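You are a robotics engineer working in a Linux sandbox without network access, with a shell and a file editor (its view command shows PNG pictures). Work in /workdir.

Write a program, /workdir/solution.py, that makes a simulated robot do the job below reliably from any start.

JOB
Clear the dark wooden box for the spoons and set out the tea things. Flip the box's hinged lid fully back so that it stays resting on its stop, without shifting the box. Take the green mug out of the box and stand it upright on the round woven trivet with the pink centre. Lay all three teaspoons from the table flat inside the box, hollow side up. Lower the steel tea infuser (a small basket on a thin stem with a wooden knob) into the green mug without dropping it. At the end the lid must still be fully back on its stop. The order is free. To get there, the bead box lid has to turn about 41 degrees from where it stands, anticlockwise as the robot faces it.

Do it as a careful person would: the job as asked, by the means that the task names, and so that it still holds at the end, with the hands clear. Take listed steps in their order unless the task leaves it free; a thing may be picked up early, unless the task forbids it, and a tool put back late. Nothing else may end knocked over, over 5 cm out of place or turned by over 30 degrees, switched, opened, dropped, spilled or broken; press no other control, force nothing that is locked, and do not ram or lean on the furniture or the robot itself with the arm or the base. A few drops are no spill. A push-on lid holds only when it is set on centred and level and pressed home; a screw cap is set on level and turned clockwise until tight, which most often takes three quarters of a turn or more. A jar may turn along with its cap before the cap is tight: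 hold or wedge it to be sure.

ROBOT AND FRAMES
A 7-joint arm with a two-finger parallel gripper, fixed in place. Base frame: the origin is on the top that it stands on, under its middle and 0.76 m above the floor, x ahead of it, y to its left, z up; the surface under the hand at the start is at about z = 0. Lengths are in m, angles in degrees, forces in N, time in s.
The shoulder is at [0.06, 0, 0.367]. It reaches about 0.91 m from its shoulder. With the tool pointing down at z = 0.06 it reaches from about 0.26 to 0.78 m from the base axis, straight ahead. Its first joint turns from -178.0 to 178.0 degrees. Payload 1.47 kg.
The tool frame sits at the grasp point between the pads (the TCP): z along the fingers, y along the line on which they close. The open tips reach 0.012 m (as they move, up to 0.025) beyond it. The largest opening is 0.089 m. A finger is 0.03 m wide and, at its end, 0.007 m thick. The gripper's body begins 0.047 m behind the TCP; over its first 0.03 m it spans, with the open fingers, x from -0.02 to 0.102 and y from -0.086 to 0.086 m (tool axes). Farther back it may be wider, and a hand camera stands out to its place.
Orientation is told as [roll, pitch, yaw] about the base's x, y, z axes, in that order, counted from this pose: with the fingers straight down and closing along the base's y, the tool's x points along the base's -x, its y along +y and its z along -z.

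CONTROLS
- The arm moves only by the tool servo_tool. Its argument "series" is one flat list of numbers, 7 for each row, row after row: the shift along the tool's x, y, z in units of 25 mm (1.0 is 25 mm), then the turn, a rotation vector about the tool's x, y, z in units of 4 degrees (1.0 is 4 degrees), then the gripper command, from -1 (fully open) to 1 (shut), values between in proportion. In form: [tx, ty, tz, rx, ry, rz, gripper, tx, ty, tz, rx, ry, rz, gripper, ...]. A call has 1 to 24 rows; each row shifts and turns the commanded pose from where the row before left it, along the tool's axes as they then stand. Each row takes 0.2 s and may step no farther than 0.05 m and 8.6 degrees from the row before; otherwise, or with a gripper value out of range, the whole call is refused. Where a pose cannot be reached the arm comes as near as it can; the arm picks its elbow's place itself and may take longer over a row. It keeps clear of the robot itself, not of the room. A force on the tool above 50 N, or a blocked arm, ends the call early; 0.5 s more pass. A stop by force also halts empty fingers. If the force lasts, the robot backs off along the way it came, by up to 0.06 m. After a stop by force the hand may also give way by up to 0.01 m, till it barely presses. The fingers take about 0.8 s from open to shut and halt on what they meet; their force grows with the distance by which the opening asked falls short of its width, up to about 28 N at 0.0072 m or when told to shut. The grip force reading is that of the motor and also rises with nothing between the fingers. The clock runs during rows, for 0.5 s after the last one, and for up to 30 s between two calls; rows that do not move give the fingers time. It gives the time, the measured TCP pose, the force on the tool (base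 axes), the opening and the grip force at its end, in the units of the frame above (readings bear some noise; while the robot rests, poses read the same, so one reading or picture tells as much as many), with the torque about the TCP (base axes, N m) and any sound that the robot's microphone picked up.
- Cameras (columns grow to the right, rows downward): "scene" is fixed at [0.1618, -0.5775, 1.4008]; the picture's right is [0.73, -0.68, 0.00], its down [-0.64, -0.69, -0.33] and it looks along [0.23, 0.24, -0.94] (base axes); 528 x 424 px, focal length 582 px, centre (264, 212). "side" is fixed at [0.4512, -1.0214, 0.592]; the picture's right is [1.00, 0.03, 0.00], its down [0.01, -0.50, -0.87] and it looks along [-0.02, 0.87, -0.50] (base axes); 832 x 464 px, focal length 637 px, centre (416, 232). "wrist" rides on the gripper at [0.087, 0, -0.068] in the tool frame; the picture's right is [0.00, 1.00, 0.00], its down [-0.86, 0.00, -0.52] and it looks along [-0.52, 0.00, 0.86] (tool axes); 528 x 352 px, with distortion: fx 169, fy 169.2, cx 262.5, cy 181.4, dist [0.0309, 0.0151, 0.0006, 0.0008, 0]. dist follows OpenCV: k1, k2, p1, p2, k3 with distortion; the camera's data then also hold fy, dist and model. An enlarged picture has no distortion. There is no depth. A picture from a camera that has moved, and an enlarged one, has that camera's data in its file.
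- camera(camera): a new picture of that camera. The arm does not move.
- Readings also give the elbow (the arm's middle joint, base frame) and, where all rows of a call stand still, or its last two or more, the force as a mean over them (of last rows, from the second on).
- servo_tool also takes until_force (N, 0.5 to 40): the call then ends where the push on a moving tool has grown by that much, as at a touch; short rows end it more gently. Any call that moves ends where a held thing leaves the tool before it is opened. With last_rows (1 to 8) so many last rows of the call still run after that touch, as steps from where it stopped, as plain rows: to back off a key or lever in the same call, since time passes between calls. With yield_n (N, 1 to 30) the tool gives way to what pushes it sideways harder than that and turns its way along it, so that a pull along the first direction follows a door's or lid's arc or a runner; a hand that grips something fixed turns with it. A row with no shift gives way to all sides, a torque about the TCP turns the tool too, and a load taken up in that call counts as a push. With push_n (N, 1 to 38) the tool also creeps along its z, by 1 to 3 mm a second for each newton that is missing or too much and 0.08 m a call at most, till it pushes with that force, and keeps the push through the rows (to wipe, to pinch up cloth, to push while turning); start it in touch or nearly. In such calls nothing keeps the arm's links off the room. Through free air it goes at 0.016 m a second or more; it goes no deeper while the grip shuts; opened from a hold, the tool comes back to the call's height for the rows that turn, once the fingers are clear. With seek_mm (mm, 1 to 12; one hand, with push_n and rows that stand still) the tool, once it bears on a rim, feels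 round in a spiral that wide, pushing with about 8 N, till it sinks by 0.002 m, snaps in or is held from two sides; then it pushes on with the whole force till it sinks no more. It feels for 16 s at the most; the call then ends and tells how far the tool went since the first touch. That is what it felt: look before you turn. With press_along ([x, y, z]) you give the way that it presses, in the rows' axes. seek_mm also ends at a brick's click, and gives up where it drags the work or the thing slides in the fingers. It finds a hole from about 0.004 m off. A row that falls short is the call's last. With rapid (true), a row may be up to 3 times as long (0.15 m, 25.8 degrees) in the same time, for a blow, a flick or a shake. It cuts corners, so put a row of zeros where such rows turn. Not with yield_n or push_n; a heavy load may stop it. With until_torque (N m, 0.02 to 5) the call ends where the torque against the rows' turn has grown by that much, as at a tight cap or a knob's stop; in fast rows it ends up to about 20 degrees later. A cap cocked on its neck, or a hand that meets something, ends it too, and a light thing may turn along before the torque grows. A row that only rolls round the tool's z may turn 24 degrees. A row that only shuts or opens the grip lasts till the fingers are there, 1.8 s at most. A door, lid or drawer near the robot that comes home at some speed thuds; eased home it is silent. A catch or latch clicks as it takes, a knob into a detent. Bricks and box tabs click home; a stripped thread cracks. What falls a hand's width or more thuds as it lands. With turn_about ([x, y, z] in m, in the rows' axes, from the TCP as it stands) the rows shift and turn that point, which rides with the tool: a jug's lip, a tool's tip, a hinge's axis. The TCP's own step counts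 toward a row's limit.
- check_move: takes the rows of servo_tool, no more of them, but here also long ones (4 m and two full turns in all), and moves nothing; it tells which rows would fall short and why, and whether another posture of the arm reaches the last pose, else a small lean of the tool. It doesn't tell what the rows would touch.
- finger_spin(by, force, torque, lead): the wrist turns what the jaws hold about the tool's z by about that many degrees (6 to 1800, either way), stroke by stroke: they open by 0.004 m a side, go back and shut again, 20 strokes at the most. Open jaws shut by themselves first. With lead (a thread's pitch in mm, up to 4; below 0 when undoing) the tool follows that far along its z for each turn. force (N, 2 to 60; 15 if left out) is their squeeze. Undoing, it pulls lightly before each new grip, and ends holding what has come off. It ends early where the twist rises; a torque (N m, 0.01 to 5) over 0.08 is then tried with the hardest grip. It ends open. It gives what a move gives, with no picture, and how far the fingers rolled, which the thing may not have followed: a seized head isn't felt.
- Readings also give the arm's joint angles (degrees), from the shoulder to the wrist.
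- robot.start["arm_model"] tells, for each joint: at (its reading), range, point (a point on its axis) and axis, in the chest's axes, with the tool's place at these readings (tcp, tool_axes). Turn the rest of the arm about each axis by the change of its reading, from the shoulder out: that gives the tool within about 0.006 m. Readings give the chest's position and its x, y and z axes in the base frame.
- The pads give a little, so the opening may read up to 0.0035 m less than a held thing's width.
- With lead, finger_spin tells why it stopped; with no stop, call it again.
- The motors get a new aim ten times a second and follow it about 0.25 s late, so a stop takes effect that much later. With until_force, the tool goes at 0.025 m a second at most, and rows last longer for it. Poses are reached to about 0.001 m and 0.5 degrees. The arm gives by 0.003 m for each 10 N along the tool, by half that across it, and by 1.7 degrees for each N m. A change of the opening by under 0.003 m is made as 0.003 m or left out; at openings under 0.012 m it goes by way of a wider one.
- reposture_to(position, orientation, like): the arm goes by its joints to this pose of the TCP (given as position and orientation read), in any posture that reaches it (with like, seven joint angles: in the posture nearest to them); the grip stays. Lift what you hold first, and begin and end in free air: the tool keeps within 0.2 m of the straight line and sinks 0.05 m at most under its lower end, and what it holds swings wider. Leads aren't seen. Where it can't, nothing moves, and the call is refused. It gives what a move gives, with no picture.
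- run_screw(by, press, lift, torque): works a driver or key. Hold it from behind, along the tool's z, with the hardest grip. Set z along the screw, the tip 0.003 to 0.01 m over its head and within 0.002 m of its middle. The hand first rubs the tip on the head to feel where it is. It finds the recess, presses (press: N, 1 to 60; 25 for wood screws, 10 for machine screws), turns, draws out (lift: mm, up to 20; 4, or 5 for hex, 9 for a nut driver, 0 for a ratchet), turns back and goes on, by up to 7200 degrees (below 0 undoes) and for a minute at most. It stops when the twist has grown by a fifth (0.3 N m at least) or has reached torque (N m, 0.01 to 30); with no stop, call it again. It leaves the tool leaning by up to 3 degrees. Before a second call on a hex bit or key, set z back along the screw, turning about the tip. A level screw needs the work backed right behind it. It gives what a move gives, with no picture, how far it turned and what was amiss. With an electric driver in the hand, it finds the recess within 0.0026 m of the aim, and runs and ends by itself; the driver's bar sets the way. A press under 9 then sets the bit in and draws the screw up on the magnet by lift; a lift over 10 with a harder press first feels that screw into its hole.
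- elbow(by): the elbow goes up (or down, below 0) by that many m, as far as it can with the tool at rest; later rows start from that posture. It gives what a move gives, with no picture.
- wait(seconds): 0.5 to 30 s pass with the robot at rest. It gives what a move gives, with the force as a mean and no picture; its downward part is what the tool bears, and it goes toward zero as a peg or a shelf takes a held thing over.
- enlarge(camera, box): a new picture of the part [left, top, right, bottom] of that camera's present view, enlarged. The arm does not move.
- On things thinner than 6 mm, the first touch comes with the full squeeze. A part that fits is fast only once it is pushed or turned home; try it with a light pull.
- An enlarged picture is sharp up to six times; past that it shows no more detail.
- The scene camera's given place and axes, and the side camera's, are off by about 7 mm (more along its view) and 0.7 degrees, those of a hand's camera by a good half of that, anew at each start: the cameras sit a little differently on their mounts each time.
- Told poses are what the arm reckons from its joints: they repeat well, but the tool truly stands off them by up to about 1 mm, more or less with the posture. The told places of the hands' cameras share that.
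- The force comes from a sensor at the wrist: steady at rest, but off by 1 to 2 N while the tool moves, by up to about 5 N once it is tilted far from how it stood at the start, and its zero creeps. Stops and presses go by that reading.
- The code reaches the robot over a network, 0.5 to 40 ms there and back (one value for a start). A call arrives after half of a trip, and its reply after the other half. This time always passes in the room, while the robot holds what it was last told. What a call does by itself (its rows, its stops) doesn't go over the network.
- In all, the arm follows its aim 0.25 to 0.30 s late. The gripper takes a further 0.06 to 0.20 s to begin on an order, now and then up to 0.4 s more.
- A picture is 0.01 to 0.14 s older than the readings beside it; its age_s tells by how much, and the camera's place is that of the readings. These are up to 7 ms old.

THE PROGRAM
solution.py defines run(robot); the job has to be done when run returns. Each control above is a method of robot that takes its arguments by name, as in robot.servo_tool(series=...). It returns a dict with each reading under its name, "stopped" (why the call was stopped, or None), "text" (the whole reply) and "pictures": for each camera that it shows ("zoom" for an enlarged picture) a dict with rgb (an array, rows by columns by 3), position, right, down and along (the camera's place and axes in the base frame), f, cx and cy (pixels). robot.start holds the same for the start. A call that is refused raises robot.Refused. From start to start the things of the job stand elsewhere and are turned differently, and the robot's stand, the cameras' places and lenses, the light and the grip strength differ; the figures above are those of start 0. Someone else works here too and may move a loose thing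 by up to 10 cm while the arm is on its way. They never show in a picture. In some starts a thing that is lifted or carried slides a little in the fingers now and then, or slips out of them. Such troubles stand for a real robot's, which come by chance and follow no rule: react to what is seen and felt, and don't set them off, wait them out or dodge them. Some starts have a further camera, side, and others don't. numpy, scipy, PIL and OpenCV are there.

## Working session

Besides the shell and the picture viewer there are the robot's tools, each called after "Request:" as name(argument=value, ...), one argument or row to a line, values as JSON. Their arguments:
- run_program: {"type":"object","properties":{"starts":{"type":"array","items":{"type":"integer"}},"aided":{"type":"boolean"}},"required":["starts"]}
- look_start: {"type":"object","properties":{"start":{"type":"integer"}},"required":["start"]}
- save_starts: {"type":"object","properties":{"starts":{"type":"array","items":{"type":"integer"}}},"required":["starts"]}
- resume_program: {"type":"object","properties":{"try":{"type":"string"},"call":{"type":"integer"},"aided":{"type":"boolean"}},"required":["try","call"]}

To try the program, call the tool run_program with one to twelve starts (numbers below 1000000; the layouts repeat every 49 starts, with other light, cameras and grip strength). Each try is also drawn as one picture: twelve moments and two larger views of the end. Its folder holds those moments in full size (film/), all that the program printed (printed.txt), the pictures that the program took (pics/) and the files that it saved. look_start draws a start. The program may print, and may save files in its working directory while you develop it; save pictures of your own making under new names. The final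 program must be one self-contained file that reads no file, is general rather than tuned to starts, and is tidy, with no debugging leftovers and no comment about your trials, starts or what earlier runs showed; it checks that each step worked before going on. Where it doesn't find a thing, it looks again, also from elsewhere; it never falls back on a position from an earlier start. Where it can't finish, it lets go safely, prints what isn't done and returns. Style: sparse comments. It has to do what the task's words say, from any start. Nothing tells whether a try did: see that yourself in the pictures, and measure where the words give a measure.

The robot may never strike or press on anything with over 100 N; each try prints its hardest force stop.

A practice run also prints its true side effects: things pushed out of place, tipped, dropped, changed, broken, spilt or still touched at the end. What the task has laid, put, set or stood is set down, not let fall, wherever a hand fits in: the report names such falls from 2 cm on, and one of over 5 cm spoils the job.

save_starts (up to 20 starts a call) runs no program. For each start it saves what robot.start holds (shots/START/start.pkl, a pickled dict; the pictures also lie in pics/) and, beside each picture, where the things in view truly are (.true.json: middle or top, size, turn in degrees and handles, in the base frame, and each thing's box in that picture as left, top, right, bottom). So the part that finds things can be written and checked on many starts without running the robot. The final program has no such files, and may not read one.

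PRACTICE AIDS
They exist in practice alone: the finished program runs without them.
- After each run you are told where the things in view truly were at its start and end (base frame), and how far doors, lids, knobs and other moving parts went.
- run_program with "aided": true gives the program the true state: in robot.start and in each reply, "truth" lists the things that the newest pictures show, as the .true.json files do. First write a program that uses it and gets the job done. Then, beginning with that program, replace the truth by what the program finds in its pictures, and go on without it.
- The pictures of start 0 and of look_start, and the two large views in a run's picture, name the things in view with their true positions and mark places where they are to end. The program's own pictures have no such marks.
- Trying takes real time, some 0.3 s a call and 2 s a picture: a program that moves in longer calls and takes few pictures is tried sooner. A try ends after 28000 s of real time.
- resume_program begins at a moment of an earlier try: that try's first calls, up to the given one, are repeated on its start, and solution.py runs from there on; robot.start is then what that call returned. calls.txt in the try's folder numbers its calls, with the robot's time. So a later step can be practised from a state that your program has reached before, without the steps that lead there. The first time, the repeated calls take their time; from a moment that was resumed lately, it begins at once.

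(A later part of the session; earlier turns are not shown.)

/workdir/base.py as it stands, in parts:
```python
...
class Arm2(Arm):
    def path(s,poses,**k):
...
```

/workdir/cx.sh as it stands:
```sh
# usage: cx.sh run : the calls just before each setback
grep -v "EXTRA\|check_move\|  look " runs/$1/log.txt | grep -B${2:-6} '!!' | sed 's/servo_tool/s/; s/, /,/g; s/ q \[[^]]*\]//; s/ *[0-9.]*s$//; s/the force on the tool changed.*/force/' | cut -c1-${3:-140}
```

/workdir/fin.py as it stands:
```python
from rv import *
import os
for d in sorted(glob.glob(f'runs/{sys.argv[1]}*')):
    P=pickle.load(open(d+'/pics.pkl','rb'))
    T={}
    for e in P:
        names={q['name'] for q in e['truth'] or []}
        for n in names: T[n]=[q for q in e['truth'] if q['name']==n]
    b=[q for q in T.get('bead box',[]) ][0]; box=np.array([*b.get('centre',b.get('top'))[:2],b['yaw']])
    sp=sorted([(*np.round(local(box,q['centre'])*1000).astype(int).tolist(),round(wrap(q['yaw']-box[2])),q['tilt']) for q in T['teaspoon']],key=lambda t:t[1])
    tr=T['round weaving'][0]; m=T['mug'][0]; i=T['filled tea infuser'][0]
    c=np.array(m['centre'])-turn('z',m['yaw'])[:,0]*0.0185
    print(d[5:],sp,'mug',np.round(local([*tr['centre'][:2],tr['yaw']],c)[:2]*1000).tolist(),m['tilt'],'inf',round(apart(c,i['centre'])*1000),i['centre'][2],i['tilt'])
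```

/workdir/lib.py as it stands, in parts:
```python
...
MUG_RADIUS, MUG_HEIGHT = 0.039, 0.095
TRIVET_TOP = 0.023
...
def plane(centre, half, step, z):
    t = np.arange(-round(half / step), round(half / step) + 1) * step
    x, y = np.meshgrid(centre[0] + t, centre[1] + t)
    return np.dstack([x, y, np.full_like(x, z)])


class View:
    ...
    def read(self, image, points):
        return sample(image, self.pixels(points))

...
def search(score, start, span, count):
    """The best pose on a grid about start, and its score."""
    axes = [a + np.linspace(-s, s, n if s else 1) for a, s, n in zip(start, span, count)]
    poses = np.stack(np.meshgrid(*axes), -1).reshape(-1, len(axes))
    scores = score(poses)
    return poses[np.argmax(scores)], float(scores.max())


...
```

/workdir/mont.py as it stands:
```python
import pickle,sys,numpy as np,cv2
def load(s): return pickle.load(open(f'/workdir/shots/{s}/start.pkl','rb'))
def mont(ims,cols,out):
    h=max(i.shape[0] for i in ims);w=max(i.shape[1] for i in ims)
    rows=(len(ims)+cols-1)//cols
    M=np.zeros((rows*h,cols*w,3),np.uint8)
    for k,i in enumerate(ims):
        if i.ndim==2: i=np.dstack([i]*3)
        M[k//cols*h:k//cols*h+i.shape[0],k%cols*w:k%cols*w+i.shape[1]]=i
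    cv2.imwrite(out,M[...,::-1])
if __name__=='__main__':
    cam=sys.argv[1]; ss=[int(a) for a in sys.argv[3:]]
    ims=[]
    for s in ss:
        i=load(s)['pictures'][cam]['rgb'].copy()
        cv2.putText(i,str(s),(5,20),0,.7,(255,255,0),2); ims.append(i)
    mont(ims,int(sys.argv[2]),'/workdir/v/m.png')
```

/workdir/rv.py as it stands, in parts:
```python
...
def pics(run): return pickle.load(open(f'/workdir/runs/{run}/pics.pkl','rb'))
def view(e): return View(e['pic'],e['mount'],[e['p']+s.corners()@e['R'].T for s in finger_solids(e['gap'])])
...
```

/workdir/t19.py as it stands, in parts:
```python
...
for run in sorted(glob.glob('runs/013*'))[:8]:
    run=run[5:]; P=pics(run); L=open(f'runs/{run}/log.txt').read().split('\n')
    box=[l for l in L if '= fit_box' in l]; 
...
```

Request:
run_program(
  starts=[41,34,21,35,5,0,1,3,23,24,25,26],
  aided=true,
)

```text
start 41: the program ran to its end; ended at 352 s after 216 calls; force stops 0; side effects: none; picture: runs/016_start41/film.png
truly, at the start (base frame, m): bead box lid middle [0.7, 0.105, 0.124], turned to 58.6 degrees (shut 0.0, open 100.0); mug middle [0.698, 0.075, 0.054], turned 0.0 degrees; round weaving middle [0.437, 0.336, 0.021], turned 0.0 degrees; teaspoon middle [0.52, -0.074, 0.007], turned 22.0 degrees; bead box top [0.7, 0.07, 0.006], turned 0.0 degrees; teaspoon middle [0.227, 0.002, 0.007], turned -133.0 degrees; teaspoon middle [0.563, 0.185, 0.007], turned -3.0 degrees; filled tea infuser middle [0.748, 0.302, 0.07], turned -137.0 degrees; thick speckled yarn middle [0.304, 0.26, 0.007]; slate yarn middle [0.309, 0.271, 0.003]; short speckled yarn middle [0.323, 0.284, 0.005]; charcoal yarn middle [0.309, 0.277, 0.004]; long speckled yarn middle [0.311, 0.286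, 0.006]; blue-grey yarn middle [0.284, 0.286, 0.005]; ten-centimetre embroidery hoop middle [0.545, 0.312, 0.005], turned 159.0 degrees; ten-centimetre embroidery hoop outer ring middle [0.546, 0.316, 0.005], turned 159.0 degrees
truly, at the end (base frame, m): bead box lid middle [0.7, 0.159, 0.132], turned to 100.0 degrees (shut 0.0, open 100.0); mug middle [0.456, 0.344, 0.07], turned 2.0 degrees; round weaving middle [0.437, 0.337, 0.019], turned -1.0 degrees; teaspoon middle [0.723, 0.092, 0.013], turned 0.0 degrees; bead box top [0.7, 0.07, 0.006], turned 0.0 degrees; teaspoon middle [0.723, 0.067, 0.013], turned 180.0 degrees; teaspoon middle [0.68, 0.038, 0.013], turned 180.0 degrees; filled tea infuser middle [0.436, 0.344, 0.099], turned -178.0 degrees; bead box middle [0.7, 0.07, 0.028], turned 0.0 degrees; row counter middle [0.81, 0.205, 0.01], turned 0.0 degrees; ten-centimetre embroidery hoop middle [0.545, 0.312, 0.005], turned 159.0 degrees; ten-centimetre embroidery hoop outer ring middle [0.546, 0.316, 0.005], turned 159.0 degrees; smallest embroidery hoop middle [0.648, 0.344, 0.014], turned 100.0 degrees; smallest embroidery hoop outer ring middle [0.652, 0.345, 0.014], turned 100.0 degrees; plain bamboo ring middle [0.646, 0.346, 0.005], turned 0.0 degrees; smallest embroidery hoop screw middle [0.695, 0.359, 0.014], turned to 0.0 degrees (shut 0.0, open 360.0)
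truly, parts that move: bead box lid turns from 0 (shut) to 100 (open) degrees: 58.6 at the start, 58.6 to 100 on the way, 100 at the end; tea bag tag turns from -35 (shut) to 35 (open) degrees: 1.2 at the start, 0 to 1.2 on the way, 0 at the end; smallest embroidery hoop screw turns from 0 (shut) to 360 (open) degrees: 0 at the start, 0 to 0 on the way, 0 at the end; ten-centimetre embroidery hoop screw turns from 0 (shut) to 360 (open) degrees: 0 at the start, 0 to 0 on the way, 0 at the end; count key slides from 0 (shut) to 3 (open) mm: -0 at the start, -0 to -0 on the way, -0 at the end; red clear key slides from 0 (shut) to 3 (open) mm: -0 at the start, -0 to -0 on the way, -0 at the end
All done.
clock 352.2 real 2191 cpu 29

start 34: the program ran to its end; ended at 378 s after 235 calls; force stops 0; side effects: none; picture: runs/016_start34/film.png
truly, at the start (base frame, m): bead box lid middle [0.7, 0.105, 0.124], turned to 58.6 degrees (shut 0.0, open 100.0); mug middle [0.698, 0.075, 0.054], turned 0.0 degrees; round weaving middle [0.437, 0.336, 0.021], turned 0.0 degrees; teaspoon middle [0.266, -0.057, 0.007], turned -161.0 degrees; bead box top [0.7, 0.07, 0.006], turned 0.0 degrees; teaspoon middle [0.212, 0.067, 0.007], turned -84.0 degrees; teaspoon middle [0.455, 0.139, 0.007], turned 114.0 degrees; filled tea infuser middle [0.68, 0.217, 0.07], turned -26.0 degrees
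truly, at the end (base frame, m): bead box lid middle [0.7, 0.159, 0.132], turned to 100.0 degrees (shut 0.0, open 100.0); mug middle [0.457, 0.341, 0.07], turned 0.0 degrees; round weaving middle [0.437, 0.337, 0.019], turned 0.0 degrees; teaspoon middle [0.725, 0.062, 0.013], turned 180.0 degrees; bead box top [0.7, 0.07, 0.006], turned 0.0 degrees; teaspoon middle [0.725, 0.037, 0.013], turned 0.0 degrees; teaspoon middle [0.679, 0.088, 0.013], turned -180.0 degrees; filled tea infuser middle [0.438, 0.341, 0.099], turned -3.0 degrees; bead box middle [0.7, 0.07, 0.028], turned 0.0 degrees; count key middle [0.81, 0.189, 0.02], slid to -0.0 (shut 0.0, open 0.003); row counter middle [0.81, 0.205, 0.01], turned 0.0 degrees; red clear key middle [0.825, 0.223, 0.02], slid to -0.0 (shut 0.0, open 0.003); ten-centimetre embroidery hoop middle [0.545, 0.312, 0.005], turned 159.0 degrees; ten-centimetre embroidery hoop outer ring middle [0.546, 0.316, 0.005], turned 159.0 degrees; smallest embroidery hoop middle [0.648, 0.344, 0.014], turned 100.0 degrees; smallest embroidery hoop outer ring middle [0.652, 0.345, 0.014], turned 100.0 degrees
truly, parts that move: bead box lid turns from 0 (shut) to 100 (open) degrees: 58.6 at the start, 58.6 to 100 on the way, 100 at the end; tea bag tag turns from -35 (shut) to 35 (open) degrees: 1.2 at the start, 0.9 to 1.2 on the way, 0.9 at the end; count key slides from 0 (shut) to 3 (open) mm: -0 at the start, -0 to -0 on the way, -0 at the end; smallest embroidery hoop screw turns from 0 (shut) to 360 (open) degrees: 0 at the start, 0 to 0 on the way, 0 at the end; ten-centimetre embroidery hoop screw turns from 0 (shut) to 360 (open) degrees: 0 at the start, 0 to 0 on the way, 0 at the end; red clear key slides from 0 (shut) to 3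 (open) mm: -0 at the start, -0 to -0 on the way, -0 at the end
All done.
clock 378.3 real 600 cpu 28

start 21: the program ran to its end; ended at 347 s after 214 calls; force stops 0; side effects: none; picture: runs/016_start21/film.png
truly, at the start (base frame, m): bead box lid middle [0.65, 0.105, 0.124], turned to 58.6 degrees (shut 0.0, open 100.0); mug middle [0.648, 0.075, 0.054], turned 0.0 degrees; round weaving middle [0.387, 0.336, 0.021], turned 0.0 degrees; teaspoon middle [0.333, 0.07, 0.007], turned 26.0 degrees; teaspoon middle [0.294, -0.07, 0.007], turned 118.0 degrees; teaspoon middle [0.599, 0.173, 0.007], turned -176.0 degrees; filled tea infuser middle [0.807, 0.317, 0.07], turned -139.0 degrees; bead box middle [0.65, 0.07, 0.028], turned 0.0 degrees
truly, at the end (base frame, m): bead box lid middle [0.65, 0.159, 0.132], turned to 100.0 degrees (shut 0.0, open 100.0); mug middle [0.407, 0.343, 0.07], turned 1.0 degrees; round weaving middle [0.388, 0.337, 0.019], turned -1.0 degrees; teaspoon middle [0.674, 0.061, 0.013], turned 0.0 degrees; bead box top [0.65, 0.07, 0.006], turned 0.0 degrees; teaspoon middle [0.631, 0.086, 0.013], turned 180.0 degrees; teaspoon middle [0.629, 0.036, 0.013], turned -180.0 degrees; filled tea infuser middle [0.387, 0.344, 0.099], turned -176.0 degrees; bead box middle [0.65, 0.07, 0.028], turned 0.0 degrees; count key middle [0.76, 0.189, 0.02], slid to -0.0 (shut 0.0, open 0.003); row counter middle [0.76, 0.205, 0.01], turned 0.0 degrees; ten-centimetre embroidery hoop middle [0.495, 0.312, 0.005], turned 159.0 degrees; ten-centimetre embroidery hoop outer ring middle [0.496, 0.316, 0.005], turned 159.0 degrees; smallest embroidery hoop middle [0.598, 0.344, 0.014], turned 100.0 degrees; smallest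 embroidery hoop outer ring middle [0.602, 0.345, 0.014], turned 100.0 degrees; plain bamboo ring middle [0.596, 0.346, 0.005], turned 0.0 degrees
truly, parts that move: bead box lid turns from 0 (shut) to 100 (open) degrees: 58.6 at the start, 58.6 to 100 on the way, 100 at the end; tea bag tag turns from -35 (shut) to 35 (open) degrees: 1.2 at the start, -1.3 to 1.2 on the way, -0.2 at the end; count key slides from 0 (shut) to 3 (open) mm: -0 at the start, -0 to -0 on the way, -0 at the end; red clear key slides from 0 (shut) to 3 (open) mm: -0 at the start, -0 to -0 on the way, -0 at the end; smallest embroidery hoop screw turns from 0 (shut) to 360 (open) degrees: 0 at the start, 0 to 0 on the way, 0 at the end; ten-centimetre embroidery hoop screw turns from 0 (shut) to 360 (open) degrees: 0 at the start, 0 to 0 on the way, 0 at the end
All done.
clock 346.6 real 2115 cpu 32

start 35: the program ran to its end; ended at 344 s after 215 calls; force stops 0; side effects: none; picture: runs/016_start35/film.png
truly, at the start (base frame, m): bead box lid middle [0.7, 0.105, 0.124], turned to 58.6 degrees (shut 0.0, open 100.0); mug middle [0.698, 0.075, 0.054], turned 0.0 degrees; round weaving middle [0.437, 0.336, 0.021], turned 0.0 degrees; teaspoon middle [0.368, 0.051, 0.007], turned -172.0 degrees; bead box top [0.7, 0.07, 0.006], turned 0.0 degrees; teaspoon middle [0.193, 0.098, 0.007], turned -59.0 degrees; teaspoon middle [0.448, 0.206, 0.007], turned 179.0 degrees; filled tea infuser middle [0.774, 0.44, 0.07], turned 120.0 degrees; thick speckled yarn middle [0.304, 0.26, 0.007]; slate yarn middle [0.309, 0.271, 0.003]; short speckled yarn middle [0.323, 0.284, 0.005]; charcoal yarn middle [0.309, 0.277, 0.004]; long speckled yarn middle [0.311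, 0.286, 0.006]; blue-grey yarn middle [0.284, 0.286, 0.005]; ten-centimetre embroidery hoop middle [0.545, 0.312, 0.005], turned 159.0 degrees; ten-centimetre embroidery hoop outer ring middle [0.546, 0.316, 0.005], turned 159.0 degrees
truly, at the end (base frame, m): bead box lid middle [0.7, 0.159, 0.132], turned to 100.0 degrees (shut 0.0, open 100.0); mug middle [0.454, 0.343, 0.07], turned 1.0 degrees; round weaving middle [0.437, 0.336, 0.019], turned 0.0 degrees; teaspoon middle [0.679, 0.035, 0.013], turned 179.0 degrees; bead box top [0.7, 0.07, 0.006], turned 0.0 degrees; teaspoon middle [0.68, 0.087, 0.013], turned 178.0 degrees; teaspoon middle [0.709, 0.061, 0.013], turned 179.0 degrees; filled tea infuser middle [0.434, 0.344, 0.099], turned 71.0 degrees; bead box middle [0.7, 0.07, 0.028], turned 0.0 degrees; count key middle [0.81, 0.189, 0.02], slid to -0.0 (shut 0.0, open 0.003); row counter middle [0.81, 0.205, 0.01], turned 0.0 degrees; red clear key middle [0.825, 0.223, 0.02], slid to -0.0 (shut 0.0, open 0.003); ten-centimetre embroidery hoop middle [0.545, 0.312, 0.005], turned 159.0 degrees; ten-centimetre embroidery hoop outer ring middle [0.546, 0.316, 0.005], turned 159.0 degrees; smallest embroidery hoop middle [0.648, 0.344, 0.014], turned 100.0 degrees; smallest embroidery hoop outer ring middle [0.652, 0.345, 0.014], turned 100.0 degrees
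truly, parts that move: bead box lid turns from 0 (shut) to 100 (open) degrees: 58.6 at the start, 58.6 to 100 on the way, 100 at the end; tea bag tag turns from -35 (shut) to 35 (open) degrees: 1.2 at the start, -1.5 to 1.2 on the way, -0.1 at the end; count key slides from 0 (shut) to 3 (open) mm: -0 at the start, -0 to -0 on the way, -0 at the end; smallest embroidery hoop screw turns from 0 (shut) to 360 (open) degrees: 0 at the start, 0 to 0 on the way, 0 at the end; ten-centimetre embroidery hoop screw turns from 0 (shut) to 360 (open) degrees: 0 at the start, 0 to 0 on the way, 0 at the end; red clear key slides from 0 (shut) to 3 (open) mm: -0 at the start, -0 to -0 on the way, -0 at the end
All done.
clock 344.5 real 2270 cpu 28

start 5: the program ran to its end; ended at 338 s after 214 calls; force stops 0; side effects: none; picture: runs/016_start5/film.png
truly, at the start (base frame, m): bead box lid middle [0.7, 0.105, 0.124], turned to 58.6 degrees (shut 0.0, open 100.0); mug middle [0.698, 0.075, 0.054], turned 0.0 degrees; round weaving middle [0.437, 0.336, 0.021], turned 0.0 degrees; teaspoon middle [0.374, 0.06, 0.007], turned -143.0 degrees; bead box top [0.7, 0.07, 0.006], turned 0.0 degrees; teaspoon middle [0.423, -0.089, 0.007], turned 21.0 degrees; teaspoon middle [0.572, 0.186, 0.007], turned 5.0 degrees; filled tea infuser middle [0.758, 0.295, 0.07], turned -101.0 degrees
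truly, at the end (base frame, m): bead box lid middle [0.7, 0.159, 0.132], turned to 100.0 degrees (shut 0.0, open 100.0); mug middle [0.454, 0.341, 0.07], turned 0.0 degrees; round weaving middle [0.438, 0.337, 0.019], turned -1.0 degrees; teaspoon middle [0.679, 0.088, 0.013], turned 180.0 degrees; bead box top [0.7, 0.07, 0.006], turned 0.0 degrees; teaspoon middle [0.724, 0.063, 0.013], turned -1.0 degrees; teaspoon middle [0.722, 0.032, 0.013], turned -1.0 degrees; filled tea infuser middle [0.433, 0.342, 0.099], turned -141.0 degrees; bead box middle [0.7, 0.07, 0.028], turned 0.0 degrees; count key middle [0.81, 0.189, 0.02], slid to -0.0 (shut 0.0, open 0.003); row counter middle [0.81, 0.205, 0.01], turned 0.0 degrees; ten-centimetre embroidery hoop middle [0.545, 0.312, 0.005], turned 159.0 degrees; ten-centimetre embroidery hoop outer ring middle [0.546, 0.316, 0.005], turned 159.0 degrees; smallest embroidery hoop middle [0.648, 0.344, 0.014], turned 100.0 degrees; smallest embroidery hoop outer ring middle [0.652, 0.345, 0.014], turned 100.0 degrees; plain bamboo ring middle [0.646, 0.346, 0.005], turned 0.0 degrees
truly, parts that move: bead box lid turns from 0 (shut) to 100 (open) degrees: 58.6 at the start, 58.6 to 100 on the way, 100 at the end; tea bag tag turns from -35 (shut) to 35 (open) degrees: 1.2 at the start, -0.4 to 1.2 on the way, -0 at the end; count key slides from 0 (shut) to 3 (open) mm: -0 at the start, -0 to -0 on the way, -0 at the end; smallest embroidery hoop screw turns from 0 (shut) to 360 (open) degrees: 0 at the start, 0 to 0 on the way, 0 at the end; ten-centimetre embroidery hoop screw turns from 0 (shut) to 360 (open) degrees: 0 at the start, 0 to 0 on the way, 0 at the end; red clear key slides from 0 (shut) to 3 (open) mm: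 -0 at the start, -0 to -0 on the way, -0 at the end
All done.
clock 337.7 real 2055 cpu 28

start 0: the program ran to its end; ended at 457 s after 359 calls; force stops 0; side effects: none; picture: runs/016_start0/film.png
truly, at the start (base frame, m): bead box lid middle [0.569, -0.421, 0.124], turned to 58.6 degrees (shut 0.0, open 100.0); mug middle [0.546, -0.44, 0.054], turned -45.0 degrees; round weaving middle [0.547, -0.071, 0.021], turned -45.0 degrees; teaspoon middle [0.291, -0.359, 0.007], turned -74.0 degrees; bead box top [0.545, -0.445, 0.006], turned -45.0 degrees; teaspoon middle [0.156, -0.255, 0.007], turned 80.0 degrees; teaspoon middle [0.31, -0.16, 0.007], turned 137.0 degrees; filled tea infuser middle [0.82, -0.261, 0.07], turned -59.0 degrees; tea bag tag middle [0.509, 0.082, 0.063], turned to 1.2 degrees (shut -35.0, open 35.0); cream mug middle [0.548, 0.079, 0.061], turned -45.0 degrees; blue-grey yarn middle [0.403, 0.001, 0.005]; thick speckled yarn middle [0.399, -0.032, 0.007]; long speckled yarn middle [0.422, -0.018, 0.006]; charcoal yarn middle [0.414, -0.022, 0.004]; short speckled yarn middle [0.429, -0.027, 0.005]; slate yarn middle [0.411, -0.027, 0.003]
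truly, at the end (base frame, m): bead box lid middle [0.608, -0.382, 0.132], turned to 100.0 degrees (shut 0.0, open 100.0); mug middle [0.566, -0.076, 0.07], turned -44.0 degrees; round weaving middle [0.548, -0.071, 0.019], turned -46.0 degrees; teaspoon middle [0.543, -0.457, 0.013], turned -45.0 degrees; bead box top [0.545, -0.445, 0.006], turned -45.0 degrees; teaspoon middle [0.504, -0.454, 0.013], turned 134.0 degrees; teaspoon middle [0.541, -0.418, 0.013], turned 135.0 degrees; filled tea infuser middle [0.551, -0.062, 0.099], turned -108.0 degrees; bead box middle [0.545, -0.445, 0.028], turned -45.0 degrees; count key middle [0.706, -0.439, 0.02], slid to -0.0 (shut 0.0, open 0.003); row counter middle [0.718, -0.428, 0.01], turned -45.0 degrees; red clear key middle [0.741, -0.425, 0.02], slid to -0.0 (shut 0.0, open 0.003); ten-centimetre embroidery hoop middle [0.606, -0.165, 0.005], turned 114.0 degrees; ten-centimetre embroidery hoop outer ring middle [0.61, -0.163, 0.005], turned 114.0 degrees; smallest embroidery hoop middle [0.702, -0.214, 0.014], turned 55.0 degrees; smallest embroidery hoop outer ring middle [0.705, -0.217, 0.014], turned 55.0 degrees
truly, parts that move: bead box lid turns from 0 (shut) to 100 (open) degrees: 58.6 at the start, 58.6 to 100 on the way, 100 at the end; tea bag tag turns from -35 (shut) to 35 (open) degrees: 1.2 at the start, -0.4 to 1.2 on the way, -0 at the end; warmer power key slides from 0 (shut) to 2 (open) mm: -0 at the start, -0 to -0 on the way, -0 at the end; smallest embroidery hoop screw turns from 0 (shut) to 360 (open) degrees: 0 at the start, 0 to 0 on the way, 0 at the end; ten-centimetre embroidery hoop screw turns from 0 (shut) to 360 (open) degrees: 0 at the start, 0 to 0 on the way, 0 at the end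; pattern book cover turns from 0 (shut) to 175 (open) degrees: -0 at the start, -0 to -0 on the way, -0 at the end; small spray bottle trigger turns from 0 (shut) to 20 (open) degrees: -0 at the start, -0 to -0 on the way, -0 at the end; count key slides from 0 (shut) to 3 (open) mm: -0 at the start, -0 to -0 on the way, -0 at the end
lower the infuser into the mug: the infuser does not show in the mug
lower the infuser into the mug: the infuser was not found standing
lower the infuser into the mug: the infuser was not found standing
lower the infuser into the mug: the infuser was not found standing
lower the infuser into the mug: the infuser was not found standing
Not done: the infuser is not in the mug
clock 456.7 real 2817 cpu 33

start 1: the program ran to its end; ended at 294 s after 181 calls; force stops 0; side effects: none; picture: runs/016_start1/film.png
truly, at the start (base frame, m): bead box lid middle [0.65, 0.105, 0.124], turned to 58.6 degrees (shut 0.0, open 100.0); mug middle [0.648, 0.075, 0.054], turned 0.0 degrees; round weaving middle [0.387, 0.336, 0.021], turned 0.0 degrees; teaspoon middle [0.428, -0.055, 0.007], turned 12.0 degrees; teaspoon middle [0.301, 0.025, 0.007], turned 83.0 degrees; teaspoon middle [0.421, 0.165, 0.007], turned 177.0 degrees; filled tea infuser middle [0.611, 0.472, 0.07], turned 112.0 degrees
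truly, at the end (base frame, m): bead box lid middle [0.65, 0.159, 0.132], turned to 100.0 degrees (shut 0.0, open 100.0); mug middle [0.406, 0.343, 0.07], turned 0.0 degrees; round weaving middle [0.388, 0.337, 0.019], turned -1.0 degrees; teaspoon middle [0.674, 0.036, 0.013], turned 0.0 degrees; bead box top [0.65, 0.07, 0.006], turned 0.0 degrees; teaspoon middle [0.674, 0.086, 0.013], turned 0.0 degrees; teaspoon middle [0.63, 0.061, 0.013], turned 180.0 degrees; filled tea infuser middle [0.387, 0.344, 0.099], turned 59.0 degrees; bead box middle [0.65, 0.07, 0.028], turned 0.0 degrees; count key middle [0.76, 0.189, 0.02], slid to -0.0 (shut 0.0, open 0.003); row counter middle [0.76, 0.205, 0.01], turned 0.0 degrees; red clear key middle [0.775, 0.223, 0.02], slid to -0.0 (shut 0.0, open 0.003); ten-centimetre embroidery hoop middle [0.495, 0.311, 0.005], turned 159.0 degrees; ten-centimetre embroidery hoop outer ring middle [0.496, 0.316, 0.005], turned 159.0 degrees; smallest embroidery hoop middle [0.598, 0.344, 0.014], turned 100.0 degrees; smallest embroidery hoop outer ring middle [0.602, 0.345, 0.014], turned 100.0 degrees
truly, parts that move: bead box lid turns from 0 (shut) to 100 (open) degrees: 58.6 at the start, 58.6 to 100 on the way, 100 at the end; tea bag tag turns from -35 (shut) to 35 (open) degrees: 1.2 at the start, -1.8 to 1.2 on the way, -0.3 at the end; count key slides from 0 (shut) to 3 (open) mm: -0 at the start, -0 to -0 on the way, -0 at the end; red clear key slides from 0 (shut) to 3 (open) mm: -0 at the start, -0 to -0 on the way, -0 at the end; smallest embroidery hoop screw turns from 0 (shut) to 360 (open) degrees: 0 at the start, 0 to 0 on the way, 0 at the end; ten-centimetre embroidery hoop screw turns from 0 (shut) to 360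 (open) degrees: 0 at the start, 0 to 0 on the way, 0 at the end
All done.
clock 294.0 real 2024 cpu 28

start 3: the program ran to its end; ended at 333 s after 206 calls; force stops 0; side effects: none; picture: runs/016_start3/film.png
truly, at the start (base frame, m): bead box lid middle [0.65, 0.105, 0.124], turned to 58.6 degrees (shut 0.0, open 100.0); mug middle [0.648, 0.075, 0.054], turned 0.0 degrees; round weaving middle [0.387, 0.336, 0.021], turned 0.0 degrees; teaspoon middle [0.465, -0.07, 0.007], turned -34.0 degrees; bead box top [0.65, 0.07, 0.006], turned 0.0 degrees; teaspoon middle [0.332, -0.042, 0.007], turned -73.0 degrees; teaspoon middle [0.326, 0.168, 0.007], turned -13.0 degrees; filled tea infuser middle [0.612, 0.465, 0.07], turned 27.0 degrees
truly, at the end (base frame, m): bead box lid middle [0.65, 0.159, 0.132], turned to 100.0 degrees (shut 0.0, open 100.0); mug middle [0.408, 0.344, 0.07], turned 1.0 degrees; round weaving middle [0.388, 0.337, 0.019], turned -1.0 degrees; teaspoon middle [0.672, 0.037, 0.013], turned -1.0 degrees; bead box top [0.65, 0.07, 0.006], turned 0.0 degrees; teaspoon middle [0.673, 0.089, 0.013], turned -2.0 degrees; teaspoon middle [0.635, 0.063, 0.013], turned 0.0 degrees; filled tea infuser middle [0.388, 0.344, 0.099], turned -27.0 degrees; bead box middle [0.65, 0.07, 0.028], turned 0.0 degrees; count key middle [0.76, 0.189, 0.02], slid to -0.0 (shut 0.0, open 0.003); row counter middle [0.76, 0.205, 0.01], turned 0.0 degrees; ten-centimetre embroidery hoop middle [0.495, 0.312, 0.005], turned 159.0 degrees; ten-centimetre embroidery hoop outer ring middle [0.496, 0.316, 0.005], turned 159.0 degrees; smallest embroidery hoop middle [0.598, 0.344, 0.014], turned 100.0 degrees; smallest embroidery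 hoop outer ring middle [0.602, 0.345, 0.014], turned 100.0 degrees; plain bamboo ring middle [0.596, 0.346, 0.005], turned 0.0 degrees
truly, parts that move: bead box lid turns from 0 (shut) to 100 (open) degrees: 58.6 at the start, 58.6 to 100 on the way, 100 at the end; tea bag tag turns from -35 (shut) to 35 (open) degrees: 1.2 at the start, 0 to 1.2 on the way, 0 at the end; count key slides from 0 (shut) to 3 (open) mm: -0 at the start, -0 to -0 on the way, -0 at the end; red clear key slides from 0 (shut) to 3 (open) mm: -0 at the start, -0 to -0 on the way, -0 at the end; smallest embroidery hoop screw turns from 0 (shut) to 360 (open) degrees: 0 at the start, 0 to 0 on the way, 0 at the end; ten-centimetre embroidery hoop screw turns from 0 (shut) to 360 (open) degrees: 0 at the start, 0 to 0 on the way, 0 at the end
lay spoon 2 in the box: the grip missed
All done.
clock 332.5 real 2179 cpu 28

start 23: the program ran to its end; ended at 296 s after 194 calls; force stops 0; side effects: none; picture: runs/016_start23/film.png
truly, at the start (base frame, m): bead box lid middle [0.7, 0.105, 0.124], turned to 58.6 degrees (shut 0.0, open 100.0); mug middle [0.698, 0.075, 0.054], turned 0.0 degrees; round weaving middle [0.437, 0.336, 0.021], turned 0.0 degrees; teaspoon middle [0.48, -0.057, 0.007], turned 5.0 degrees; bead box top [0.7, 0.07, 0.006], turned 0.0 degrees; teaspoon middle [0.333, -0.049, 0.007], turned 50.0 degrees; teaspoon middle [0.418, 0.123, 0.007], turned 7.0 degrees; filled tea infuser middle [0.761, 0.284, 0.07], turned -37.0 degrees
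truly, at the end (base frame, m): bead box lid middle [0.7, 0.159, 0.132], turned to 100.0 degrees (shut 0.0, open 100.0); mug middle [0.458, 0.342, 0.07], turned 1.0 degrees; round weaving middle [0.437, 0.337, 0.019], turned 0.0 degrees; teaspoon middle [0.694, 0.063, 0.013], turned -1.0 degrees; bead box top [0.7, 0.07, 0.006], turned 0.0 degrees; teaspoon middle [0.724, 0.037, 0.013], turned -1.0 degrees; teaspoon middle [0.726, 0.088, 0.013], turned 0.0 degrees; filled tea infuser middle [0.436, 0.342, 0.099], turned -77.0 degrees; bead box middle [0.7, 0.07, 0.028], turned 0.0 degrees; count key middle [0.81, 0.189, 0.02], slid to -0.0 (shut 0.0, open 0.003); row counter middle [0.81, 0.205, 0.01], turned 0.0 degrees; red clear key middle [0.825, 0.223, 0.02], slid to -0.0 (shut 0.0, open 0.003); ten-centimetre embroidery hoop middle [0.545, 0.312, 0.005], turned 159.0 degrees; ten-centimetre embroidery hoop outer ring middle [0.546, 0.316, 0.005], turned 159.0 degrees; smallest embroidery hoop middle [0.648, 0.344, 0.014], turned 100.0 degrees; smallest embroidery hoop outer ring middle [0.652, 0.345, 0.014], turned 100.0 degrees
truly, parts that move: bead box lid turns from 0 (shut) to 100 (open) degrees: 58.6 at the start, 58.6 to 100 on the way, 100 at the end; tea bag tag turns from -35 (shut) to 35 (open) degrees: 1.2 at the start, 0.2 to 1.2 on the way, 0.2 at the end; count key slides from 0 (shut) to 3 (open) mm: -0 at the start, -0 to -0 on the way, -0 at the end; smallest embroidery hoop screw turns from 0 (shut) to 360 (open) degrees: 0 at the start, 0 to 0 on the way, 0 at the end; ten-centimetre embroidery hoop screw turns from 0 (shut) to 360 (open) degrees: 0 at the start, 0 to 0 on the way, 0 at the end; red clear key slides from 0 (shut) to 3 (open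) mm: -0 at the start, -0 to -0 on the way, -0 at the end
lay spoon 2 in the box: the grip missed
All done.
clock 296.2 real 2008 cpu 26

start 24: the program ran to its end; ended at 289 s after 181 calls; force stops 0; side effects: none; picture: runs/016_start24/film.png
truly, at the start (base frame, m): bead box lid middle [0.498, -0.35, 0.124], turned to 58.6 degrees (shut 0.0, open 100.0); mug middle [0.476, -0.37, 0.054], turned -45.0 degrees; round weaving middle [0.476, -0.001, 0.021], turned -45.0 degrees; teaspoon middle [0.337, -0.479, 0.007], turned 124.0 degrees; teaspoon middle [0.082, -0.222, 0.007], turned 110.0 degrees; teaspoon middle [0.255, -0.066, 0.007], turned 177.0 degrees; filled tea infuser middle [0.8, -0.128, 0.07], turned -77.0 degrees
truly, at the end (base frame, m): bead box lid middle [0.537, -0.312, 0.132], turned to 100.0 degrees (shut 0.0, open 100.0); mug middle [0.498, -0.007, 0.07], turned -43.0 degrees; round weaving middle [0.478, -0.001, 0.019], turned -45.0 degrees; teaspoon middle [0.481, -0.391, 0.013], turned 135.0 degrees; bead box top [0.474, -0.375, 0.006], turned -45.0 degrees; teaspoon middle [0.435, -0.384, 0.013], turned 134.0 degrees; teaspoon middle [0.474, -0.35, 0.013], turned 136.0 degrees; filled tea infuser middle [0.484, 0.007, 0.099], turned -126.0 degrees; bead box middle [0.474, -0.375, 0.028], turned -45.0 degrees; count key middle [0.636, -0.368, 0.02], slid to -0.0 (shut 0.0, open 0.003); row counter middle [0.647, -0.357, 0.01], turned -45.0 degrees; red clear key middle [0.67, -0.355, 0.02], slid to -0.0 (shut 0.0, open 0.003); ten-centimetre embroidery hoop middle [0.535, -0.094, 0.005], turned 114.0 degrees; ten-centimetre embroidery hoop outer ring middle [0.539, -0.093, 0.005], turned 114.0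 degrees; smallest embroidery hoop middle [0.631, -0.144, 0.014], turned 55.0 degrees; smallest embroidery hoop outer ring middle [0.635, -0.146, 0.014], turned 55.0 degrees
truly, parts that move: bead box lid turns from 0 (shut) to 100 (open) degrees: 58.6 at the start, 58.6 to 100 on the way, 100 at the end; tea bag tag turns from -35 (shut) to 35 (open) degrees: 1.2 at the start, 0 to 1.2 on the way, 0 at the end; ten-centimetre embroidery hoop screw turns from 0 (shut) to 360 (open) degrees: 0 at the start, 0 to 0 on the way, 0 at the end; count key slides from 0 (shut) to 3 (open) mm: -0 at the start, -0 to -0 on the way, -0 at the end; red clear key slides from 0 (shut) to 3 (open) mm: -0 at the start, -0 to -0 on the way, -0 at the end; smallest embroidery hoop screw turns from 0 (shut) to 360 (open) degrees: 0 at the start, 0 to 0 on the way, 0 at the end; pattern book cover turns from 0 (shut) to 175 (open) degrees: -0 at the start, -0 to -0 on the way, -0 at the end; small spray bottle trigger turns from 0 (shut) to 20 (open) degrees: -0 at the start, -0 to -0 on the way, -0 at the end
All done.
clock 289.4 real 1956 cpu 28

start 25: the program ran to its end; ended at 283 s after 178 calls; force stops 0; side effects: none; picture: runs/016_start25/film.png
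truly, at the start (base frame, m): bead box lid middle [0.7, 0.105, 0.124], turned to 58.6 degrees (shut 0.0, open 100.0); mug middle [0.698, 0.075, 0.054], turned 0.0 degrees; round weaving middle [0.437, 0.336, 0.021], turned 0.0 degrees; teaspoon middle [0.584, -0.086, 0.007], turned -145.0 degrees; bead box top [0.7, 0.07, 0.006], turned 0.0 degrees; teaspoon middle [0.248, -0.011, 0.007], turned -116.0 degrees; teaspoon middle [0.341, 0.115, 0.007], turned -169.0 degrees; filled tea infuser middle [0.813, 0.293, 0.07], turned 111.0 degrees
truly, at the end (base frame, m): bead box lid middle [0.7, 0.159, 0.132], turned to 100.0 degrees (shut 0.0, open 100.0); mug middle [0.458, 0.345, 0.07], turned 0.0 degrees; round weaving middle [0.438, 0.337, 0.019], turned -1.0 degrees; teaspoon middle [0.716, 0.062, 0.013], turned -180.0 degrees; bead box top [0.7, 0.07, 0.006], turned 0.0 degrees; teaspoon middle [0.681, 0.038, 0.013], turned 180.0 degrees; teaspoon middle [0.678, 0.089, 0.013], turned 180.0 degrees; filled tea infuser middle [0.437, 0.346, 0.099], turned 72.0 degrees; bead box middle [0.7, 0.07, 0.028], turned 0.0 degrees; count key middle [0.81, 0.189, 0.02], slid to -0.0 (shut 0.0, open 0.003); row counter middle [0.81, 0.205, 0.01], turned 0.0 degrees; red clear key middle [0.825, 0.223, 0.02], slid to -0.0 (shut 0.0, open 0.003); ten-centimetre embroidery hoop middle [0.545, 0.311, 0.005], turned 159.0 degrees; ten-centimetre embroidery hoop outer ring middle [0.547, 0.316, 0.005], turned 159.0 degrees; smallest embroidery hoop middle [0.648, 0.344, 0.014], turned 100.0 degrees; smallest embroidery hoop outer ring middle [0.652, 0.345, 0.014], turned 100.0 degrees
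truly, parts that move: bead box lid turns from 0 (shut) to 100 (open) degrees: 58.6 at the start, 58.6 to 100 on the way, 100 at the end; tea bag tag turns from -35 (shut) to 35 (open) degrees: 1.2 at the start, -1 to 1.2 on the way, -0.9 at the end; count key slides from 0 (shut) to 3 (open) mm: -0 at the start, -0 to -0 on the way, -0 at the end; smallest embroidery hoop screw turns from 0 (shut) to 360 (open) degrees: 0 at the start, 0 to 0 on the way, 0 at the end; ten-centimetre embroidery hoop screw turns from 0 (shut) to 360 (open) degrees: 0 at the start, 0 to 0 on the way, 0 at the end; red clear key slides from 0 (shut) to 3 (open) mm: -0 at the start, -0 to -0 on the way, -0 at the end
All done.
clock 282.6 real 477 cpu 25

start 26: the program ran to its end; ended at 276 s after 178 calls; force stops 0; side effects: none; picture: runs/016_start26/film.png
truly, at the start (base frame, m): bead box lid middle [0.7, 0.105, 0.124], turned to 58.6 degrees (shut 0.0, open 100.0); mug middle [0.698, 0.075, 0.054], turned 0.0 degrees; round weaving middle [0.437, 0.336, 0.021], turned 0.0 degrees; teaspoon middle [0.618, -0.071, 0.007], turned -144.0 degrees; bead box top [0.7, 0.07, 0.006], turned 0.0 degrees; teaspoon middle [0.29, -0.023, 0.007], turned -164.0 degrees; teaspoon middle [0.428, 0.14, 0.007], turned 60.0 degrees; filled tea infuser middle [0.677, 0.448, 0.07], turned 74.0 degrees
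truly, at the end (base frame, m): bead box lid middle [0.7, 0.159, 0.132], turned to 100.0 degrees (shut 0.0, open 100.0); mug middle [0.458, 0.34, 0.07], turned 0.0 degrees; round weaving middle [0.438, 0.337, 0.019], turned 0.0 degrees; teaspoon middle [0.678, 0.087, 0.013], turned 180.0 degrees; bead box top [0.7, 0.07, 0.006], turned 0.0 degrees; teaspoon middle [0.679, 0.037, 0.013], turned 179.0 degrees; teaspoon middle [0.717, 0.062, 0.013], turned 0.0 degrees; filled tea infuser middle [0.438, 0.34, 0.1], turned 20.0 degrees; bead box middle [0.7, 0.07, 0.028], turned 0.0 degrees; count key middle [0.81, 0.189, 0.02], slid to -0.0 (shut 0.0, open 0.003); row counter middle [0.81, 0.205, 0.01], turned 0.0 degrees; red clear key middle [0.825, 0.223, 0.02], slid to -0.0 (shut 0.0, open 0.003); ten-centimetre embroidery hoop middle [0.545, 0.312, 0.005], turned 159.0 degrees; ten-centimetre embroidery hoop outer ring middle [0.546, 0.316, 0.005], turned 159.0 degrees; smallest embroidery hoop middle [0.648, 0.344, 0.014], turned 100.0 degrees; smallest embroidery hoop outer ring middle [0.652, 0.345, 0.014], turned 100.0 degrees
truly, parts that move: bead box lid turns from 0 (shut) to 100 (open) degrees: 58.6 at the start, 58.6 to 100 on the way, 100 at the end; tea bag tag turns from -35 (shut) to 35 (open) degrees: 1.2 at the start, 0.2 to 1.2 on the way, 0.2 at the end; count key slides from 0 (shut) to 3 (open) mm: -0 at the start, -0 to -0 on the way, -0 at the end; smallest embroidery hoop screw turns from 0 (shut) to 360 (open) degrees: 0 at the start, 0 to 0 on the way, 0 at the end; ten-centimetre embroidery hoop screw turns from 0 (shut) to 360 (open) degrees: 0 at the start, 0 to 0 on the way, 0 at the end; red clear key slides from 0 (shut) to 3 (open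) mm: -0 at the start, -0 to -0 on the way, -0 at the end
All done.
clock 276.1 real 488 cpu 25
```

```bash
cd /workdir && python fin.py 016; sh cx.sh 016_start0 8 200 | head -30; cat rv.py
```

```text
016_start0 [(-23, -35, 13, 179, 5), (7, -10, 13, 0, 0), (-22, 16, 13, -180, 0)] mug [-2.0, 9.0] 1 inf 2 0.099 1
016_start1 [(24, -34, 13, 0, 5), (-20, -9, 13, -180, 0), (24, 16, 13, 0, 5)] mug [-1.0, 6.0] 1 inf 1 0.099 1
016_start21 [(-21, -34, 13, -180, 5), (24, -9, 13, 0, 5), (-19, 16, 13, -180, 0)] mug [0.0, 6.0] 1 inf 2 0.099 1
016_start23 [(24, -33, 13, -1, 0), (-6, -7, 13, -1, 0), (26, 18, 13, 0, 5)] mug [3.0, 5.0] 1 inf 4 0.099 1
016_start24 [(-21, -34, 13, 179, 5), (16, -6, 13, -180, 5), (-18, 18, 13, -179, 0)] mug [-0.0, 9.0] 1 inf 1 0.099 1
016_start25 [(-19, -32, 13, -180, 5), (16, -8, 13, -180, 0), (-22, 19, 13, -180, 0)] mug [1.0, 8.0] 1 inf 3 0.099 1
016_start26 [(-21, -33, 13, 179, 0), (17, -8, 13, 0, 0), (-22, 17, 13, -180, 0)] mug [2.0, 3.0] 1 inf 2 0.1 1
016_start3 [(22, -33, 13, -1, 0), (-15, -7, 13, 0, 0), (23, 19, 13, -2, 0)] mug [1.0, 7.0] 1 inf 2 0.099 1
016_start34 [(25, -33, 13, 0, 5), (25, -8, 13, -180, 0), (-21, 18, 13, -180, 0)] mug [2.0, 4.0] 1 inf 1 0.099 1
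016_start35 [(-21, -35, 13, 179, 0), (9, -9, 13, 179, 5), (-20, 17, 13, 178, 13)] mug [-1.0, 7.0] 1 inf 2 0.099 1
016_start41 [(-20, -32, 13, -180, 0), (23, -3, 13, -180, 0), (23, 22, 13, 0, 13)] mug [0.0, 6.0] 1 inf 2 0.099 1
016_start5 [(22, -38, 13, -1, 18), (24, -7, 13, -1, 13), (-21, 18, 13, -180, 0)] mug [-3.0, 4.0] 1 inf 3 0.099 1
 275.3 #172   . s 4  [0.5344,-0.0215,0.2998] [0.2,19.7,112.6] F [0.0,-0.7,0.1] [0.1,0.0,0.01] gap 0.0447
 276.9 #173   . s 2  [0.5354,-0.0207,0.2997] [0.2,19.7,112.6] F [-0.1,-0.8,0.0] [0.11,-0.01,0.02] gap 0.0888
 279.3 #174   . reposture_to 0  [0.5528,-0.0629,0.2999] [-0.2,-0.1,172.5] F [-0.3,-0.4,-0.2] [0.06,-0.05,-0.01] gap 0.0888
 280.0 #175   . s 1  [0.5525,-0.062,0.2999] [0.1,0.4,173.0] F [0.0,-0.5,-0.4] [0.06,-0.01,-0.01] gap 0.0888
 280.0 #176   T mug (0.566,-0.076,0.07) -44.0 1  [0.021,0.119]
 280.0 #176   T filled tea infuser (0.552,-0.062,0.099) -108.0 1  [0.029,0.17]
 280.0 #176   = find_mug [[0.5528,-0.0626,320.0] True]
 280.0 #176   = knob_in_mug False
 280.0 #176 !! the infuser does not show in the mug
--
 322.7 #221   = find_infusers [[[0.1827,0.3624,0.0] 0.426] [[0.5612,-0.1444,0.0] 0.363] [[0.1618,0.2495,0.0] 0.334] [[0.1798,0.2261,0.0] 0.306] [[0.5795,0.1093,0.0] 0.266]]
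 322.7 #221   = find_infusers [[[0.5219,-0.0814,0.0] 0.348] [[0.4677,-0.391,0.0] 0.327] [[0.4647,0.0295,0.0] 0.275] [[0.4629,0.051,0.0] 0.259] [[0.6112,0.0211,0.0] 0.244]]
 322.7 #221   = find_infusers [[[0.5518,-0.2026,0.0] 0.385] [[0.5119,-0.0834,0.0] 0.350] [[0.3842,-0.0274,0.0] 0.204] [[0.1203,-0.0878,0.0] 0.199] [[0.449,0.0321,0.0] 0.186]]
 322.7 #221   = find_infusers [[[0.7868,-0.4807,0.0] 0.474] [[0.6176,-0.2399,0.0] 0.353] [[0.8702,-0.3499,0.0] 0.327] [[0.5644,-0.4969,0.0] 0.183] [[0.4629,-0.4269,0.0] 0.084]]
 322.7 #221   = find_infusers [[[0.7281,-0.4044,0.0] 0.595] [[0.7015,-0.4314,0.0] 0.566] [[0.8009,-0.474,0.0] 0.523] [[0.5946,-0.0868,0.0] 0.398] [[0.8851,-0.3244,0.0] 0.393]]
 322.7 #221   = find_infusers [[[0.5821,-0.1218,0.0] 0.471] [[0.9394,-0.2432,0.0] 0.409] [[0.6606,0.0619,0.0] 0.259] [[0.5104,0.1136,0.0] 0.256] [[0.6959,0.0139,0.0] 0.246]]
 322.7 #221   = find_infusers [[[0.6785,-0.0045,0.0] 0.412] [[0.5296,0.6624,0.0] 0.362] [[0.5816,0.5514,0.0] 0.350] [[0.5787,0.6064,0.0] 0.291] [[0.9143,0.0748,0.0] 0.244]]
 322.7 #221   = find_infusers [[[0.5795,0.5737,0.0] 0.480] [[0.5268,0.5915,0.0] 0.387] [[0.5624,0.6061,0.0] 0.322] [[0.3839,0.3557,0.0] 0.293] [[0.6516,0.5817,0.0] 0.258]]
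 322.7 #221 !! the infuser was not found standing
--
 365.4 #266   = find_infusers [[[0.562,-0.1458,0.0] 0.411] [[0.1838,0.3618,0.0] 0.393] [[0.1584,0.2508,0.0] 0.345] [[0.4855,0.3031,0.0] 0.318] [[0.5785,0.1093,0.0] 0.279]]
 365.4 #266   = find_infusers [[[0.5224,-0.0816,0.0] 0.345] [[0.4694,-0.3884,0.0] 0.324] [[0.4633,0.0501,0.0] 0.290] [[0.6148,0.0196,0.0] 0.247] [[0.4215,-0.0817,0.0] 0.185]]
 365.4 #266   = find_infusers [[[0.5544,-0.2022,0.0] 0.373] [[0.5142,-0.087,0.0] 0.361] [[0.3688,-0.0514,0.0] 0.248] [[0.1209,-0.0886,0.0] 0.231] [[0.3858,-0.03,0.0] 0.210]]
 365.4 #266   = find_infusers [[[0.78,-0.4762,0.0] 0.514] [[0.8743,-0.3245,0.0] 0.361] [[0.6186,-0.2405,0.0] 0.358] [[0.4719,-0.4157,0.0] 0.264] [[0.5635,-0.4972,0.0] 0.161]]
 365.4 #266   = find_infusers [[[0.7279,-0.4044,0.0] 0.614] [[0.7971,-0.4552,0.0] 0.563] [[0.7008,-0.4324,0.0] 0.547] [[0.8893,-0.3274,0.0] 0.380] [[0.5948,-0.0875,0.0] 0.374]]
 365.4 #266   = find_infusers [[[0.5813,-0.1171,0.0] 0.506] [[0.94,-0.2436,0.0] 0.390] [[0.6606,0.0622,0.0] 0.309] [[0.5823,0.0794,0.0] 0.252] [[0.5103,0.1139,0.0] 0.240]]
 365.4 #266   = find_infusers [[[0.6781,-0.0055,0.0] 0.415] [[0.5812,0.5459,0.0] 0.400] [[0.5299,0.6693,0.0] 0.384] [[0.5845,0.5998,0.0] 0.288] [[0.6545,0.0895,0.0] 0.276]]
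 365.4 #266   = find_infusers [[[0.5825,0.5724,0.0] 0.432] [[0.5259,0.5849,0.0] 0.402] [[0.5627,0.6053,0.0] 0.364] [[0.6522,0.5815,0.0] 0.262] [[0.325,0.4026,0.0] 0.226]]
 365.4 #266 !! the infuser was not found standing
--
import sys,glob,pickle
from lib import *
from mont import mont
def pics(run): return pickle.load(open(f'/workdir/runs/{run}/pics.pkl','rb'))
def view(e): return View(e['pic'],e['mount'],[e['p']+s.corners()@e['R'].T for s in finger_solids(e['gap'])])
if __name__=='__main__':
    ims=[]
    for a in sys.argv[2:]:
        run,ks=a.split(':');P=pics(run)
        for k in ks.split(','):
            i=P[int(k)]['pic']['rgb'].copy(); cv2.putText(i,f'{run}:{k}',(5,16),0,.5,(255,255,0),1); ims.append(i)
    mont(ims,int(sys.argv[1]),'/workdir/v/m.png')
def draw(v,models,k=2,gam=1):
    i=cv2.resize((255*(v.rgb/255)**gam).astype(np.uint8),None,fx=k,fy=k,interpolation=cv2.INTER_CUBIC)
    for P,c in models:
        for a,b in (v.pixels(P)+.5)*k-.5: cv2.line(i,tuple(np.round(a*16).astype(int)),tuple(np.round((a+(b-a)*.6)*16).astype(int)),c,1,cv2.LINE_AA,4)
    return i
def put(pose,m): return placed(np.array(pose,float),m.reshape(-1,3))[0].reshape(-1,2,3)
def spm(z): return np.concatenate([pieces(l) for l in spoon_outline(0,z)])
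```

```bash
cd /workdir && cat > t20.py <<'E'
import sys,glob,pickle,re,os
from rv import *
ims=[]
for run in sorted(glob.glob('runs/01[46]_*')):
    run=os.path.basename(run)
    L=open(f'runs/{run}/log.txt').read().split('\n')
    k=None;mug=None
    for l in L:
        m=re.search(r'look (\d+)',l)
        if m:k=int(m[1])
        m=re.search(r'= find_mug \[\[([-\d.]+), ([-\d.]+), ([-\d.]+)\]',l)
        if m:mug=np.array([float(x) for x in m.groups()])
        if 'knob_in_mug' in l:
            v=view(pics(run)[k])
            grid=plane(mug,0.04,0.001,TRIVET_TOP+MUG_HEIGHT)
            inside=np.linalg.norm(grid[...,:2]-mug[:2],axis=-1)<MUG_RADIUS-0.006
            red=v.read(v.red,grid)[inside]
            print(run,k,l.split()[-1],np.sum(red>np.median(red)+0.13),np.round(np.median(red),3),np.round(np.percentile(red,99),3))
            g=plane(mug,0.06,0.0005,TRIVET_TOP+MUG_HEIGHT)
            i=v.read(v.rgb,g)[::-1].astype(np.uint8).copy(); cv2.putText(i,run[2:],(3,12),0,.4,(255,255,0),1); ims.append(i)
mont(ims,6,'/workdir/v/m.png')
E
python t20.py
```

```text
014_start18 36 True 60 0.049 0.208
014_start21 44 True 176 0.017 0.254
014_start22 36 True 167 0.009 0.204
014_start32 39 True 285 0.09 0.346
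014_start33 43 True 319 0.117 0.388
014_start34 42 True 151 0.056 0.286
014_start35 44 True 162 0.001 0.238
014_start36 47 True 286 0.072 0.337
014_start41 42 True 194 0.066 0.3
014_start47 43 True 128 0.054 0.283
014_start48 40 True 96 0.057 0.232
014_start6 39 True 246 0.078 0.333
016_start0 36 False 48 0.101 0.266
016_start1 37 True 79 0.071 0.261
016_start21 40 True 174 0.018 0.258
016_start23 38 True 74 0.129 0.319
016_start24 36 True 314 0.112 0.394
016_start25 36 True 293 0.033 0.324
016_start26 36 True 115 0.095 0.29
016_start3 39 True 98 0.048 0.27
016_start34 43 True 208 0.053 0.279
016_start35 40 True 122 0.0 0.228
016_start41 40 True 178 0.066 0.305
016_start5 40 True 107 0.038 0.234
```

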